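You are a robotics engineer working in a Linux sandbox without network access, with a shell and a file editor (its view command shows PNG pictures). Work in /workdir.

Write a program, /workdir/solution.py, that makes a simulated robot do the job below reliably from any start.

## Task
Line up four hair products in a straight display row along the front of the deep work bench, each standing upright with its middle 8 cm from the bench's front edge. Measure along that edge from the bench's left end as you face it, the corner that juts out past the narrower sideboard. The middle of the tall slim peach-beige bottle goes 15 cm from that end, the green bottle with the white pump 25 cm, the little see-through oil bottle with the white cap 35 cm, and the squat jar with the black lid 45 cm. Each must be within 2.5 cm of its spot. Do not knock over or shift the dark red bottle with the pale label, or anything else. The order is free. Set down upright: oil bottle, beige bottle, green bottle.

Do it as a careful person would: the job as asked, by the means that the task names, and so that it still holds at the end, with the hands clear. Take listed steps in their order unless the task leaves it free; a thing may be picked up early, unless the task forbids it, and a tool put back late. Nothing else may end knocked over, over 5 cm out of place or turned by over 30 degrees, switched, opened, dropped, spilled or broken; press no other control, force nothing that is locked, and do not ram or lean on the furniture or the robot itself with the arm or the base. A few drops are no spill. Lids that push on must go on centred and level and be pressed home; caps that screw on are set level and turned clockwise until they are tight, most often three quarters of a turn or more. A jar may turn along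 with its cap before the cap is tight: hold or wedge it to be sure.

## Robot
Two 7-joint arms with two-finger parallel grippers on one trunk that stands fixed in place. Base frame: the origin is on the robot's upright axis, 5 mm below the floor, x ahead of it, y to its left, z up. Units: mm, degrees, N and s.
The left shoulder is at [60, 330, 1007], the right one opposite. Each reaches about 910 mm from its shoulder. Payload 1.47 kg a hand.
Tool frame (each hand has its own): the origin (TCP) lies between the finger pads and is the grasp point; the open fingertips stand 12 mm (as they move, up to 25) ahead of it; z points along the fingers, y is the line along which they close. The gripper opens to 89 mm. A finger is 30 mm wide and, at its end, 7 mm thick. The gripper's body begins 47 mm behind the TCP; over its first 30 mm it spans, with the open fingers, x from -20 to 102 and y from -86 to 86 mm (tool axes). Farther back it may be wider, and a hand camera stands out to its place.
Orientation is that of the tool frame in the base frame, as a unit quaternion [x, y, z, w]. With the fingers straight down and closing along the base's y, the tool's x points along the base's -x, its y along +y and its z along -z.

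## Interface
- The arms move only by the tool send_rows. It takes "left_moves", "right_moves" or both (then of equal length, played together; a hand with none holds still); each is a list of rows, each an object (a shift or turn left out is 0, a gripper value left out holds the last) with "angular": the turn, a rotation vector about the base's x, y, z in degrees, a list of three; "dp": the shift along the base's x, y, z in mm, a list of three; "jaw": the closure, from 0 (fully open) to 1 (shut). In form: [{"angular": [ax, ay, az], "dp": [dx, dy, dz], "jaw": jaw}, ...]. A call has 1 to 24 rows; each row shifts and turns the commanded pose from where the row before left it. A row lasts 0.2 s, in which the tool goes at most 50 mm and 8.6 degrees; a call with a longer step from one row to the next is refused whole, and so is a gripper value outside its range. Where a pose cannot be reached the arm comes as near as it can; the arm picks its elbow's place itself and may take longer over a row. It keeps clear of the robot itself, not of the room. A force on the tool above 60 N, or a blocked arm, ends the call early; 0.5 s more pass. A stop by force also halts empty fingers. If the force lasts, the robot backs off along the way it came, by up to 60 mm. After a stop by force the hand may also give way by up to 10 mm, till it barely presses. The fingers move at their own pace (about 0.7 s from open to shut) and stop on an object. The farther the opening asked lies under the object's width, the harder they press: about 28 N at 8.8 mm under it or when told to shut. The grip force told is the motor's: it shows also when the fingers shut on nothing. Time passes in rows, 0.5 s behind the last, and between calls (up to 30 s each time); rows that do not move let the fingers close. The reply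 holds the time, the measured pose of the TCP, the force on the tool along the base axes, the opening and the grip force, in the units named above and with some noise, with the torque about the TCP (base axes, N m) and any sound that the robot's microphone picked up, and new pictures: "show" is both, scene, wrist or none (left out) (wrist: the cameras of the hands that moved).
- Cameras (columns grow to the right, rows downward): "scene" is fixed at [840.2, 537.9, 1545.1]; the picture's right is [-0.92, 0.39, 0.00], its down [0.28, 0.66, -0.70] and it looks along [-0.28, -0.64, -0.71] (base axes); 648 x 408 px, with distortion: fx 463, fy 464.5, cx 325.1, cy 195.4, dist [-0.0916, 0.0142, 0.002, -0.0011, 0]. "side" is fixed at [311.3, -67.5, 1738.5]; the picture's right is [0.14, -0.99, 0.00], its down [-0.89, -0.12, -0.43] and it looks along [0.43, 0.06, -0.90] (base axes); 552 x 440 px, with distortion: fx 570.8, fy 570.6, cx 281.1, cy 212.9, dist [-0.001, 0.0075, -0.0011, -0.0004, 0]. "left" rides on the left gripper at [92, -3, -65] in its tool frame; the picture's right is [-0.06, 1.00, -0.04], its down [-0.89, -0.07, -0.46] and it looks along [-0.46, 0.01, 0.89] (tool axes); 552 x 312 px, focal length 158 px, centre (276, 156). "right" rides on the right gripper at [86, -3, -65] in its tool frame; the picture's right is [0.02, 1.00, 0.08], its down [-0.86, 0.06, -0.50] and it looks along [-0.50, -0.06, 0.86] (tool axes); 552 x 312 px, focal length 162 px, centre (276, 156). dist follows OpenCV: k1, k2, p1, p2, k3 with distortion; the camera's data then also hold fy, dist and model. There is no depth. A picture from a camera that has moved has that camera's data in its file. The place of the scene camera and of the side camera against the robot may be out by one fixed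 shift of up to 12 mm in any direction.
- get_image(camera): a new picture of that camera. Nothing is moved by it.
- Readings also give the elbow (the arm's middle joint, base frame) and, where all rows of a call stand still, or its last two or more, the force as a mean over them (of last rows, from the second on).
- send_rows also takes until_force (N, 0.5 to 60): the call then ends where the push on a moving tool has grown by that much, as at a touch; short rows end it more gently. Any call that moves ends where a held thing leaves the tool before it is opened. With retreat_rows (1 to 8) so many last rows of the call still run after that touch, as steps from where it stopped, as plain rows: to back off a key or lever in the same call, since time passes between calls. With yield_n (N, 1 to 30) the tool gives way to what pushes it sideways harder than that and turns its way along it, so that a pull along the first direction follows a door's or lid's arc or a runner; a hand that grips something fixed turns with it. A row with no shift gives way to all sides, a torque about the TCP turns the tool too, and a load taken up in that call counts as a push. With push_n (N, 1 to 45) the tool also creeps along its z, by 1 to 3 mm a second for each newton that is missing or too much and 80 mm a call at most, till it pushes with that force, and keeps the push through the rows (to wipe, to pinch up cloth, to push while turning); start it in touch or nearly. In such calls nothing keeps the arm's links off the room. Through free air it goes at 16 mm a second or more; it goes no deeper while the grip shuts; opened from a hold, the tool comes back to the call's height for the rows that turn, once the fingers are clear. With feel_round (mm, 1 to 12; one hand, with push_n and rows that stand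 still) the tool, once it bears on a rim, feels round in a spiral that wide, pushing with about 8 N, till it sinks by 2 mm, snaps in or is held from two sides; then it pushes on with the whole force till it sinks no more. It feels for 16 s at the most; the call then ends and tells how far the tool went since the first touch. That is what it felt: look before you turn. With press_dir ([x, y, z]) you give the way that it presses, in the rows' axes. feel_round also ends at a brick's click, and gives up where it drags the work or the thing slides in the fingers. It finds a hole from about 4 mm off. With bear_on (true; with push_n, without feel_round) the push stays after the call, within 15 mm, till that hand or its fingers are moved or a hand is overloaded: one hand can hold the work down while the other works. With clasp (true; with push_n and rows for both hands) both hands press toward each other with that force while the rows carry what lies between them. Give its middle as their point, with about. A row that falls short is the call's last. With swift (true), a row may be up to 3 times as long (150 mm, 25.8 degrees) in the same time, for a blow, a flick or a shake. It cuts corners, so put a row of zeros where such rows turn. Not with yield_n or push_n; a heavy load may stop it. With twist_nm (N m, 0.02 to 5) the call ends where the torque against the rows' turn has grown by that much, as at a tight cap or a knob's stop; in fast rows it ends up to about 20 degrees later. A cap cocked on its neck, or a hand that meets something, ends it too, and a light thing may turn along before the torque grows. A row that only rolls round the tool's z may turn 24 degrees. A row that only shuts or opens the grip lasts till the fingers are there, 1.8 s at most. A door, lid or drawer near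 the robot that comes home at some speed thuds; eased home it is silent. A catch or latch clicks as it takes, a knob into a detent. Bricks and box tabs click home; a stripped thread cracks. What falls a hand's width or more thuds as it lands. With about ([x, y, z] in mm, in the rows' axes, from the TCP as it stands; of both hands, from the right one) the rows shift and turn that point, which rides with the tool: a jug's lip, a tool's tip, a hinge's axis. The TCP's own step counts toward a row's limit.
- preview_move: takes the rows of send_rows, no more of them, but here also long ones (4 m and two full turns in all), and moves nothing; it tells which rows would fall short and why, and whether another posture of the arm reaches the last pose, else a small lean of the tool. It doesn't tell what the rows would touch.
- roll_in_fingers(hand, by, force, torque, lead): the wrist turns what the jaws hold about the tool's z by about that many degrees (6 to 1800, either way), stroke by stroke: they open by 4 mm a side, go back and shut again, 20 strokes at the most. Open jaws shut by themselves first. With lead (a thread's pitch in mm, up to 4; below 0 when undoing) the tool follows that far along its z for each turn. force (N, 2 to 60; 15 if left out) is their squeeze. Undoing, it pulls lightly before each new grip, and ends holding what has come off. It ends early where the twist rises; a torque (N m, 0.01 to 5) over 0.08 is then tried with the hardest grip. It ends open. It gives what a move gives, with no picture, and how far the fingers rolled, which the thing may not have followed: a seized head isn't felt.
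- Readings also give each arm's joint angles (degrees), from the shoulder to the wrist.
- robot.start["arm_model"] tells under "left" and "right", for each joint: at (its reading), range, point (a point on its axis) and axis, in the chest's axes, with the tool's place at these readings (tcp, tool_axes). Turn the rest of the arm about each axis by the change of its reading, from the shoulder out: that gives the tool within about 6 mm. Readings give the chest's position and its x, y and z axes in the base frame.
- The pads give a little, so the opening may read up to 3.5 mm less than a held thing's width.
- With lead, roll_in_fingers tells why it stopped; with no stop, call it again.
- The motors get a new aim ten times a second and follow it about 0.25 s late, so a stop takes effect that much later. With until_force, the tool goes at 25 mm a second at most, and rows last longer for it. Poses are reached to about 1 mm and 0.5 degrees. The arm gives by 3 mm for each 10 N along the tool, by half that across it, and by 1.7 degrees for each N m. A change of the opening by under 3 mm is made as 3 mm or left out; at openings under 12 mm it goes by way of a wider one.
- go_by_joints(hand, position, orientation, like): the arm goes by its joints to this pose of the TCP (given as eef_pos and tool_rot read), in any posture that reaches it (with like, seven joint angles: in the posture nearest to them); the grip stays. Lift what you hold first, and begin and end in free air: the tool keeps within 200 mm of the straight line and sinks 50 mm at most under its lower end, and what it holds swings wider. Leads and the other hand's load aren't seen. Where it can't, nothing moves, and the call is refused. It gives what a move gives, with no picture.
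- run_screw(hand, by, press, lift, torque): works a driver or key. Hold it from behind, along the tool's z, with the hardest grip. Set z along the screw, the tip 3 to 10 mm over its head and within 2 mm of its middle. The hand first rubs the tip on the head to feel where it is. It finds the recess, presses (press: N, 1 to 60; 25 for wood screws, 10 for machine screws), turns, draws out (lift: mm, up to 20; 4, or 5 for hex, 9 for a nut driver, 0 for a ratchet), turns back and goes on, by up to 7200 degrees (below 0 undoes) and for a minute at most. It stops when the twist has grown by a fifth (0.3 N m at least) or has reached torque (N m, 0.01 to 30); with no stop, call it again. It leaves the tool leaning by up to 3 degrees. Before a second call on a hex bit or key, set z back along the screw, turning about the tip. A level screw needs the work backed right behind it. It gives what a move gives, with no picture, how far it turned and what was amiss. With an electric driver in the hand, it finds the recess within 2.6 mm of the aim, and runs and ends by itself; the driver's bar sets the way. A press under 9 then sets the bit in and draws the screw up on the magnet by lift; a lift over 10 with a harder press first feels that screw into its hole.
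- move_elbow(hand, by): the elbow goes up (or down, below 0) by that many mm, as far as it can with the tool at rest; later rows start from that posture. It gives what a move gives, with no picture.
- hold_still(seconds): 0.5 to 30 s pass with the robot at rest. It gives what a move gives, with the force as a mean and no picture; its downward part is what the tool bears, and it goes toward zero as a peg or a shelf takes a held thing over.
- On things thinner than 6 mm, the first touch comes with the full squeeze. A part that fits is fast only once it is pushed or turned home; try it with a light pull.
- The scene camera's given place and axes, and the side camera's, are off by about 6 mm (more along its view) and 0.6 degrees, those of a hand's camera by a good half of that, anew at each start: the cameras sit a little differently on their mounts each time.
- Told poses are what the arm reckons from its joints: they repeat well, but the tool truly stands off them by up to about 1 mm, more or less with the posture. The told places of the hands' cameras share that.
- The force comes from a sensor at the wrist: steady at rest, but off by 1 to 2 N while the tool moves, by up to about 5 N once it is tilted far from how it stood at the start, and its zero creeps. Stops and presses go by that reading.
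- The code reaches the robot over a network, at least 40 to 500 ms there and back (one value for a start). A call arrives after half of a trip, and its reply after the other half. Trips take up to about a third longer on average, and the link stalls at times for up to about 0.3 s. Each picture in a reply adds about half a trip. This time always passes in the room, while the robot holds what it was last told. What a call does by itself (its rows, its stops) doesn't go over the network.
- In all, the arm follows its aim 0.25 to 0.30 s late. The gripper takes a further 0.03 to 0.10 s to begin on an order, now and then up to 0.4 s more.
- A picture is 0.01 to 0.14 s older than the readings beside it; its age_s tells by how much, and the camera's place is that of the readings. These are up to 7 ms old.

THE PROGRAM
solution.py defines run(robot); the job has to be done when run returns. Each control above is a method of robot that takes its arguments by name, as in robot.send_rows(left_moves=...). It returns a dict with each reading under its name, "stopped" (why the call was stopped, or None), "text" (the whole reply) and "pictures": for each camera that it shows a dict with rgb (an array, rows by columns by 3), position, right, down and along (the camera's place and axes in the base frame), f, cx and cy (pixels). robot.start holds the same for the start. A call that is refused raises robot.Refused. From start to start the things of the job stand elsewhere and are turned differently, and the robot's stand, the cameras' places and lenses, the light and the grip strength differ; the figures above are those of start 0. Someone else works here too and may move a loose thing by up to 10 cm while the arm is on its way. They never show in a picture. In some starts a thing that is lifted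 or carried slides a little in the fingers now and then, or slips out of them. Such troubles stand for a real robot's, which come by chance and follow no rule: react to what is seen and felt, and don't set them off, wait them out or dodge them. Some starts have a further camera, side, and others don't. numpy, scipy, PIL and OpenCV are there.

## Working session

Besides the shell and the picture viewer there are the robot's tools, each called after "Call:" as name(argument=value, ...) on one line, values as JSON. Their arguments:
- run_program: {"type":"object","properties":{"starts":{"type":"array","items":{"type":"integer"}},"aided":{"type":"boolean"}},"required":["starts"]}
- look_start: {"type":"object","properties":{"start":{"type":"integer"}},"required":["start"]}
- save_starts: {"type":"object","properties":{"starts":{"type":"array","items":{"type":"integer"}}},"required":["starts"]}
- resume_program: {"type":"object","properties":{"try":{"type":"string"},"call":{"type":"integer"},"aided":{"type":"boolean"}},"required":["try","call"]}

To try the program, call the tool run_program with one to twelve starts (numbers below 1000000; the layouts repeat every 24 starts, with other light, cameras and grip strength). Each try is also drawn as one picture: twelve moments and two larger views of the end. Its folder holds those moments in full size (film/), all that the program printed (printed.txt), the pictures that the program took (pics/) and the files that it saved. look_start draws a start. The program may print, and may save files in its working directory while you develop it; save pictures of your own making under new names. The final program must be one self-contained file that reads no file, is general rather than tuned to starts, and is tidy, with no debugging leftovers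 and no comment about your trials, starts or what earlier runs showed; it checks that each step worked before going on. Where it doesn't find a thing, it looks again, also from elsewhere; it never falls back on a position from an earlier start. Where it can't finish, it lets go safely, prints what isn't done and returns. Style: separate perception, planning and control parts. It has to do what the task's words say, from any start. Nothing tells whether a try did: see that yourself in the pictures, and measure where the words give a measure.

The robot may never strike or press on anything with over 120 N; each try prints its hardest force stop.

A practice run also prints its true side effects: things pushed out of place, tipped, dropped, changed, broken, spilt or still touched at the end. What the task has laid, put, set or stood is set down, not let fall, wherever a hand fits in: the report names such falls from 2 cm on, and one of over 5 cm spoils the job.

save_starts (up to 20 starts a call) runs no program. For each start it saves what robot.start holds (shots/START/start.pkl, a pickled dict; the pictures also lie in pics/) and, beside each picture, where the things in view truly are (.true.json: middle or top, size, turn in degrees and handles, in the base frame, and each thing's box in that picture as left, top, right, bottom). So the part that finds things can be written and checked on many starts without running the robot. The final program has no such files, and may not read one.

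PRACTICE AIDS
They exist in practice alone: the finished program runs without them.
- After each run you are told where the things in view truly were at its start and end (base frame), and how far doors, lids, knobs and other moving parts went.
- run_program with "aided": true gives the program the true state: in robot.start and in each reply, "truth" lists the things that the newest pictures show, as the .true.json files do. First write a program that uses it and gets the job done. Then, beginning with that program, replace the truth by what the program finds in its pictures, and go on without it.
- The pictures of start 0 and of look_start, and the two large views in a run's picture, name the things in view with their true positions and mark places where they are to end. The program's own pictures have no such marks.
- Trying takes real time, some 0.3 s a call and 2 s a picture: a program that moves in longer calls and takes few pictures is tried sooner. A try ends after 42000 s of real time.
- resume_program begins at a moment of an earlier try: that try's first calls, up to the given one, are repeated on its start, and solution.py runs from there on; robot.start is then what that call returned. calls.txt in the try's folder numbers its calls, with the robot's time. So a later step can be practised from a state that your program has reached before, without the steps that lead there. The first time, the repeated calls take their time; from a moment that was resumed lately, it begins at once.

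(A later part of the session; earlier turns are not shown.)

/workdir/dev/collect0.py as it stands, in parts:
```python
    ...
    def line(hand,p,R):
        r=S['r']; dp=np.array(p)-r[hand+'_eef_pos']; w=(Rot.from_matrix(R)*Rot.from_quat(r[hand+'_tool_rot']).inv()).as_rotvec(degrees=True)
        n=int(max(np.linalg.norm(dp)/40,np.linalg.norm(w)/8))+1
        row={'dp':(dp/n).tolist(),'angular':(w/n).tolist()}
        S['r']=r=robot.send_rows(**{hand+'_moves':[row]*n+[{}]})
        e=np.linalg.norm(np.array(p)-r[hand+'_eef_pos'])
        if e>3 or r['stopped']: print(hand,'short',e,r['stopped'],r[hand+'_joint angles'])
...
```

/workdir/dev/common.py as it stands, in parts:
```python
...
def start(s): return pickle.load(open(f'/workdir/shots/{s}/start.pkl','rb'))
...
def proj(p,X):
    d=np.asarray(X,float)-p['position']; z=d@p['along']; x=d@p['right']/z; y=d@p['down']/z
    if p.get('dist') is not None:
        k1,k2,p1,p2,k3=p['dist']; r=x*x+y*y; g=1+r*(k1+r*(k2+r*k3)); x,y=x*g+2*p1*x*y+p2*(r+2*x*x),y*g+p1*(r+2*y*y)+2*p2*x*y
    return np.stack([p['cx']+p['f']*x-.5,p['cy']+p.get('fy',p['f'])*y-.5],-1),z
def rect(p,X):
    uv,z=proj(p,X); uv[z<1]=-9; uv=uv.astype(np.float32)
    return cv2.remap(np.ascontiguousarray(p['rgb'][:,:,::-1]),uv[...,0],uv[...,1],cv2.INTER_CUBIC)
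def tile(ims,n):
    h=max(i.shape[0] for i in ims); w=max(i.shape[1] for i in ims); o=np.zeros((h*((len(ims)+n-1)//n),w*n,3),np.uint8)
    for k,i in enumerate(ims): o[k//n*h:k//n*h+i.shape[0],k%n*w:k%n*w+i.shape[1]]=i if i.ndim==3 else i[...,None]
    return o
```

Call:
run_program(starts=[20], aided=true)

```text
start 20: the program ran to its end; ended at 44 s after 29 calls; force stops 0; side effects: none; picture: runs/008_start20/film.png
truly, at the start (base frame, mm): pomade jar middle [837.0, 24.0, 855.0], turned -3.0 degrees; work bench top top [1017.0, -376.0, 825.0], turned -3.0 degrees; hair oil bottle middle [670.0, -345.0, 873.0], turned 140.0 degrees; leave-in milk bottle middle [798.0, -54.0, 915.0], turned 61.0 degrees; argan serum bottle middle [781.0, 255.0, 914.0], turned -118.0 degrees; colour rinse bottle middle [697.0, -231.0, 899.0], turned -146.0 degrees; colour rinse bottle cap middle [697.0, -231.0, 965.0], turned -146.0 degrees; hair oil bottle cap middle [670.0, -345.0, 915.0], turned 140.0 degrees; argan serum pump middle [776.0, 258.0, 1023.0], slid to -0.0 (shut 0.0, open 13.0); leave-in milk bottle cap middle [798.0, -54.0, 990.0], turned 61.0 degrees
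truly, at the end (base frame, mm): pomade jar middle [837.0, 24.0, 855.0], turned -3.0 degrees; work bench top top [1017.0, -376.0, 825.0], turned -3.0 degrees; hair oil bottle middle [670.0, -345.0, 873.0], turned 140.0 degrees; leave-in milk bottle middle [798.0, -54.0, 915.0], turned 61.0 degrees; argan serum bottle middle [781.0, 255.0, 914.0], turned -118.0 degrees; colour rinse bottle middle [697.0, -231.0, 899.0], turned -146.0 degrees; hair oil bottle cap middle [670.0, -345.0, 915.0], turned 140.0 degrees; colour rinse bottle cap middle [697.0, -231.0, 965.0], turned -146.0 degrees; patterned tin middle [812.0, -526.0, 895.0], turned -55.0 degrees; leave-in milk bottle cap middle [798.0, -54.0, 990.0], turned 61.0 degrees; rat-tail comb middle [897.0, -342.0, 827.0], turned 85.0 degrees; left nape hair section middle [951.0, -352.0, 1096.0], its own corners [[947.0, -379.0, 1207.0], [968.0, -332.0, 1207.0], [960.0, -327.0, 984.0], [942.0, -376.0, 984.0]], 8% lying open; right nape hair section middle [948.0, -412.0, 1096.0], its own corners [[962.0, -435.0, 1207.0], [947.0, -385.0, 1207.0], [942.0, -387.0, 984.0], [954.0, -438.0, 984.0]], 7% lying open; centre crown hair section middle [947.0, -382.0, 1127.0], its own corners [[983.0, -406.0, 1248.0], [985.0, -362.0, 1248.0], [943.0, -360.0, 994.0], [941.0, -403.0, 994.0]], 19% lying open
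truly, parts that move: argan serum pump slides from 0 (shut) to 13 (open) mm: -0 at the start, -0 to -0 on the way, -0 at the end; bench first drawer slides from 0 (shut) to 370 (open) mm: 0 at the start, 0 to 0 on the way, 0 at the end
```

```bash
cd /workdir/dev; python3 -c "
from common import *
ims=[];raw=[]
L,T=pickle.load(open(f'../runs/008_start20/log.pkl','rb')); print(T['patterned tin'])
for tag,c,r,p in L:
    if tag not in T: continue
    t=np.r_[T[tag]['centre'][:2],825]; d=t-p['position']; n=np.cross(d,[0,0,1]); n/=np.linalg.norm(n); print(d)
    aa,zz=np.meshgrid(np.arange(-60,60,1/3),np.arange(230,-30,-1/3))
    im=rect(p,t+zz[...,None]*[0,0,1]+aa[...,None]*n); im=(255*(im/255)**.8).astype(np.uint8); o=im.copy()
    for z in range(-20,230,20): cv2.line(o,(0,(230-z)*3),(360,(230-z)*3),(0,255,255)); cv2.putText(im,str(z),(0,(230-z)*3),0,.4,(0,255,0))
    for y in range(-50,60,10): cv2.line(o,((y+60)*3,0),((y+60)*3,780),(0,255,255) if y else (0,0,255))
    ims.append(cv2.addWeighted(im,.8,o,.2,0))
cv2.imwrite('g.png',tile(ims,5))
"
```

```text
{'name': 'patterned tin', 'centre': [812.0, -526.0, 895.0], 'size': [118.0, 118.0, 141.0], 'yaw': -55.0, 'tilt': 0, 'foot_top_z': [825.0, 966.0]}
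[ 137.2   -9.5 -157.8]
[ 103.2  -45.9 -157.8]
[ 134.4  -32.2 -156.6]
[ 139.    -4.1 -154.8]
[ 114.4  -13.7 -154.4]
```

View /workdir/dev/g.png

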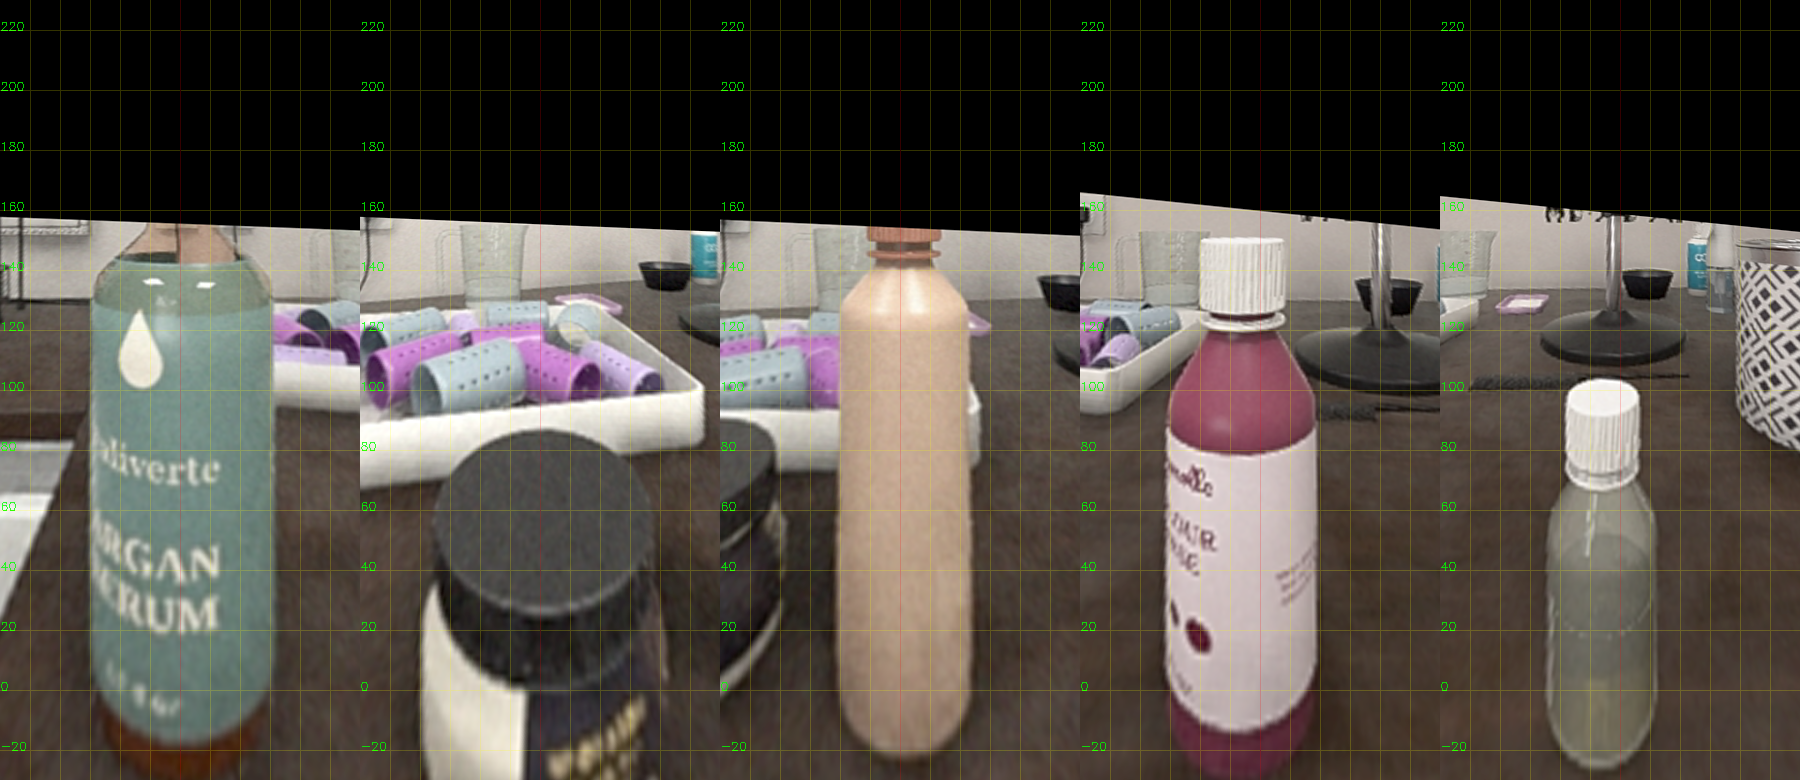

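```bash
cd /workdir/dev; python3 -c "
from common import *
P=[];ims=[]
for s in range(40):
    st=start(s)
    for h in ('left','right'):
        p=st['pictures'][h]; R=Rot.from_quat(st[h+'_tool_rot']).as_matrix(); t=np.array(st[h+'_eef_pos'])
        P.append(np.r_[(p['position']-t)@R,p['along']@R*100,p['f'],p.get('dist') is not None,p['rgb'].shape[:2]])
        if s in (0,1,3,20):
            im=cv2.resize(p['rgb'][:,:,::-1],None,fx=3,fy=3,interpolation=cv2.INTER_CUBIC); im=(255*(im/255)**.55).astype(np.uint8)
            for sg in(-1,1):
                for q in [(15,44.4,12),(-15,44.4,12),(-15,44.4,-25),(15,44.4,-25),(15,51.4,12)]:
                    uv=proj(p,t+R@(np.array(q)*[1,sg,1]))[0]; cv2.circle(im,tuple(np.round((uv+.5)*3-.5).astype(int).tolist()),2,(0,0,255),-1)
            ims.append(im[540:900,400:1250])
P=np.array(P); print(P.min(0),P.mean(0),P.max(0),sep='\n')
print({(c,start(s)['pictures'][c].get('model'),start(s)['pictures'][c]['rgb'].shape) for s in range(40) for c in start(s)['pictures']})
cv2.imwrite('g.png',tile(ims,2))
"
```

```text
[ 82.7  -6.2 -70.4 -58.9  -6.4  80.7 129.3   0.  312.  552. ]
[ 88.5  -0.2 -67.1 -51.4   0.4  85.5 145.8   0.  312.  552. ]
[ 96.    6.3 -63.8 -43.8   6.9  89.8 163.4   0.  312.  552. ]
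{('left', None, (312, 552, 3)), ('scene', 'radial', (408, 648, 3)), ('right', None, (312, 552, 3)), ('side', 'radial', (440, 552, 3))}
```

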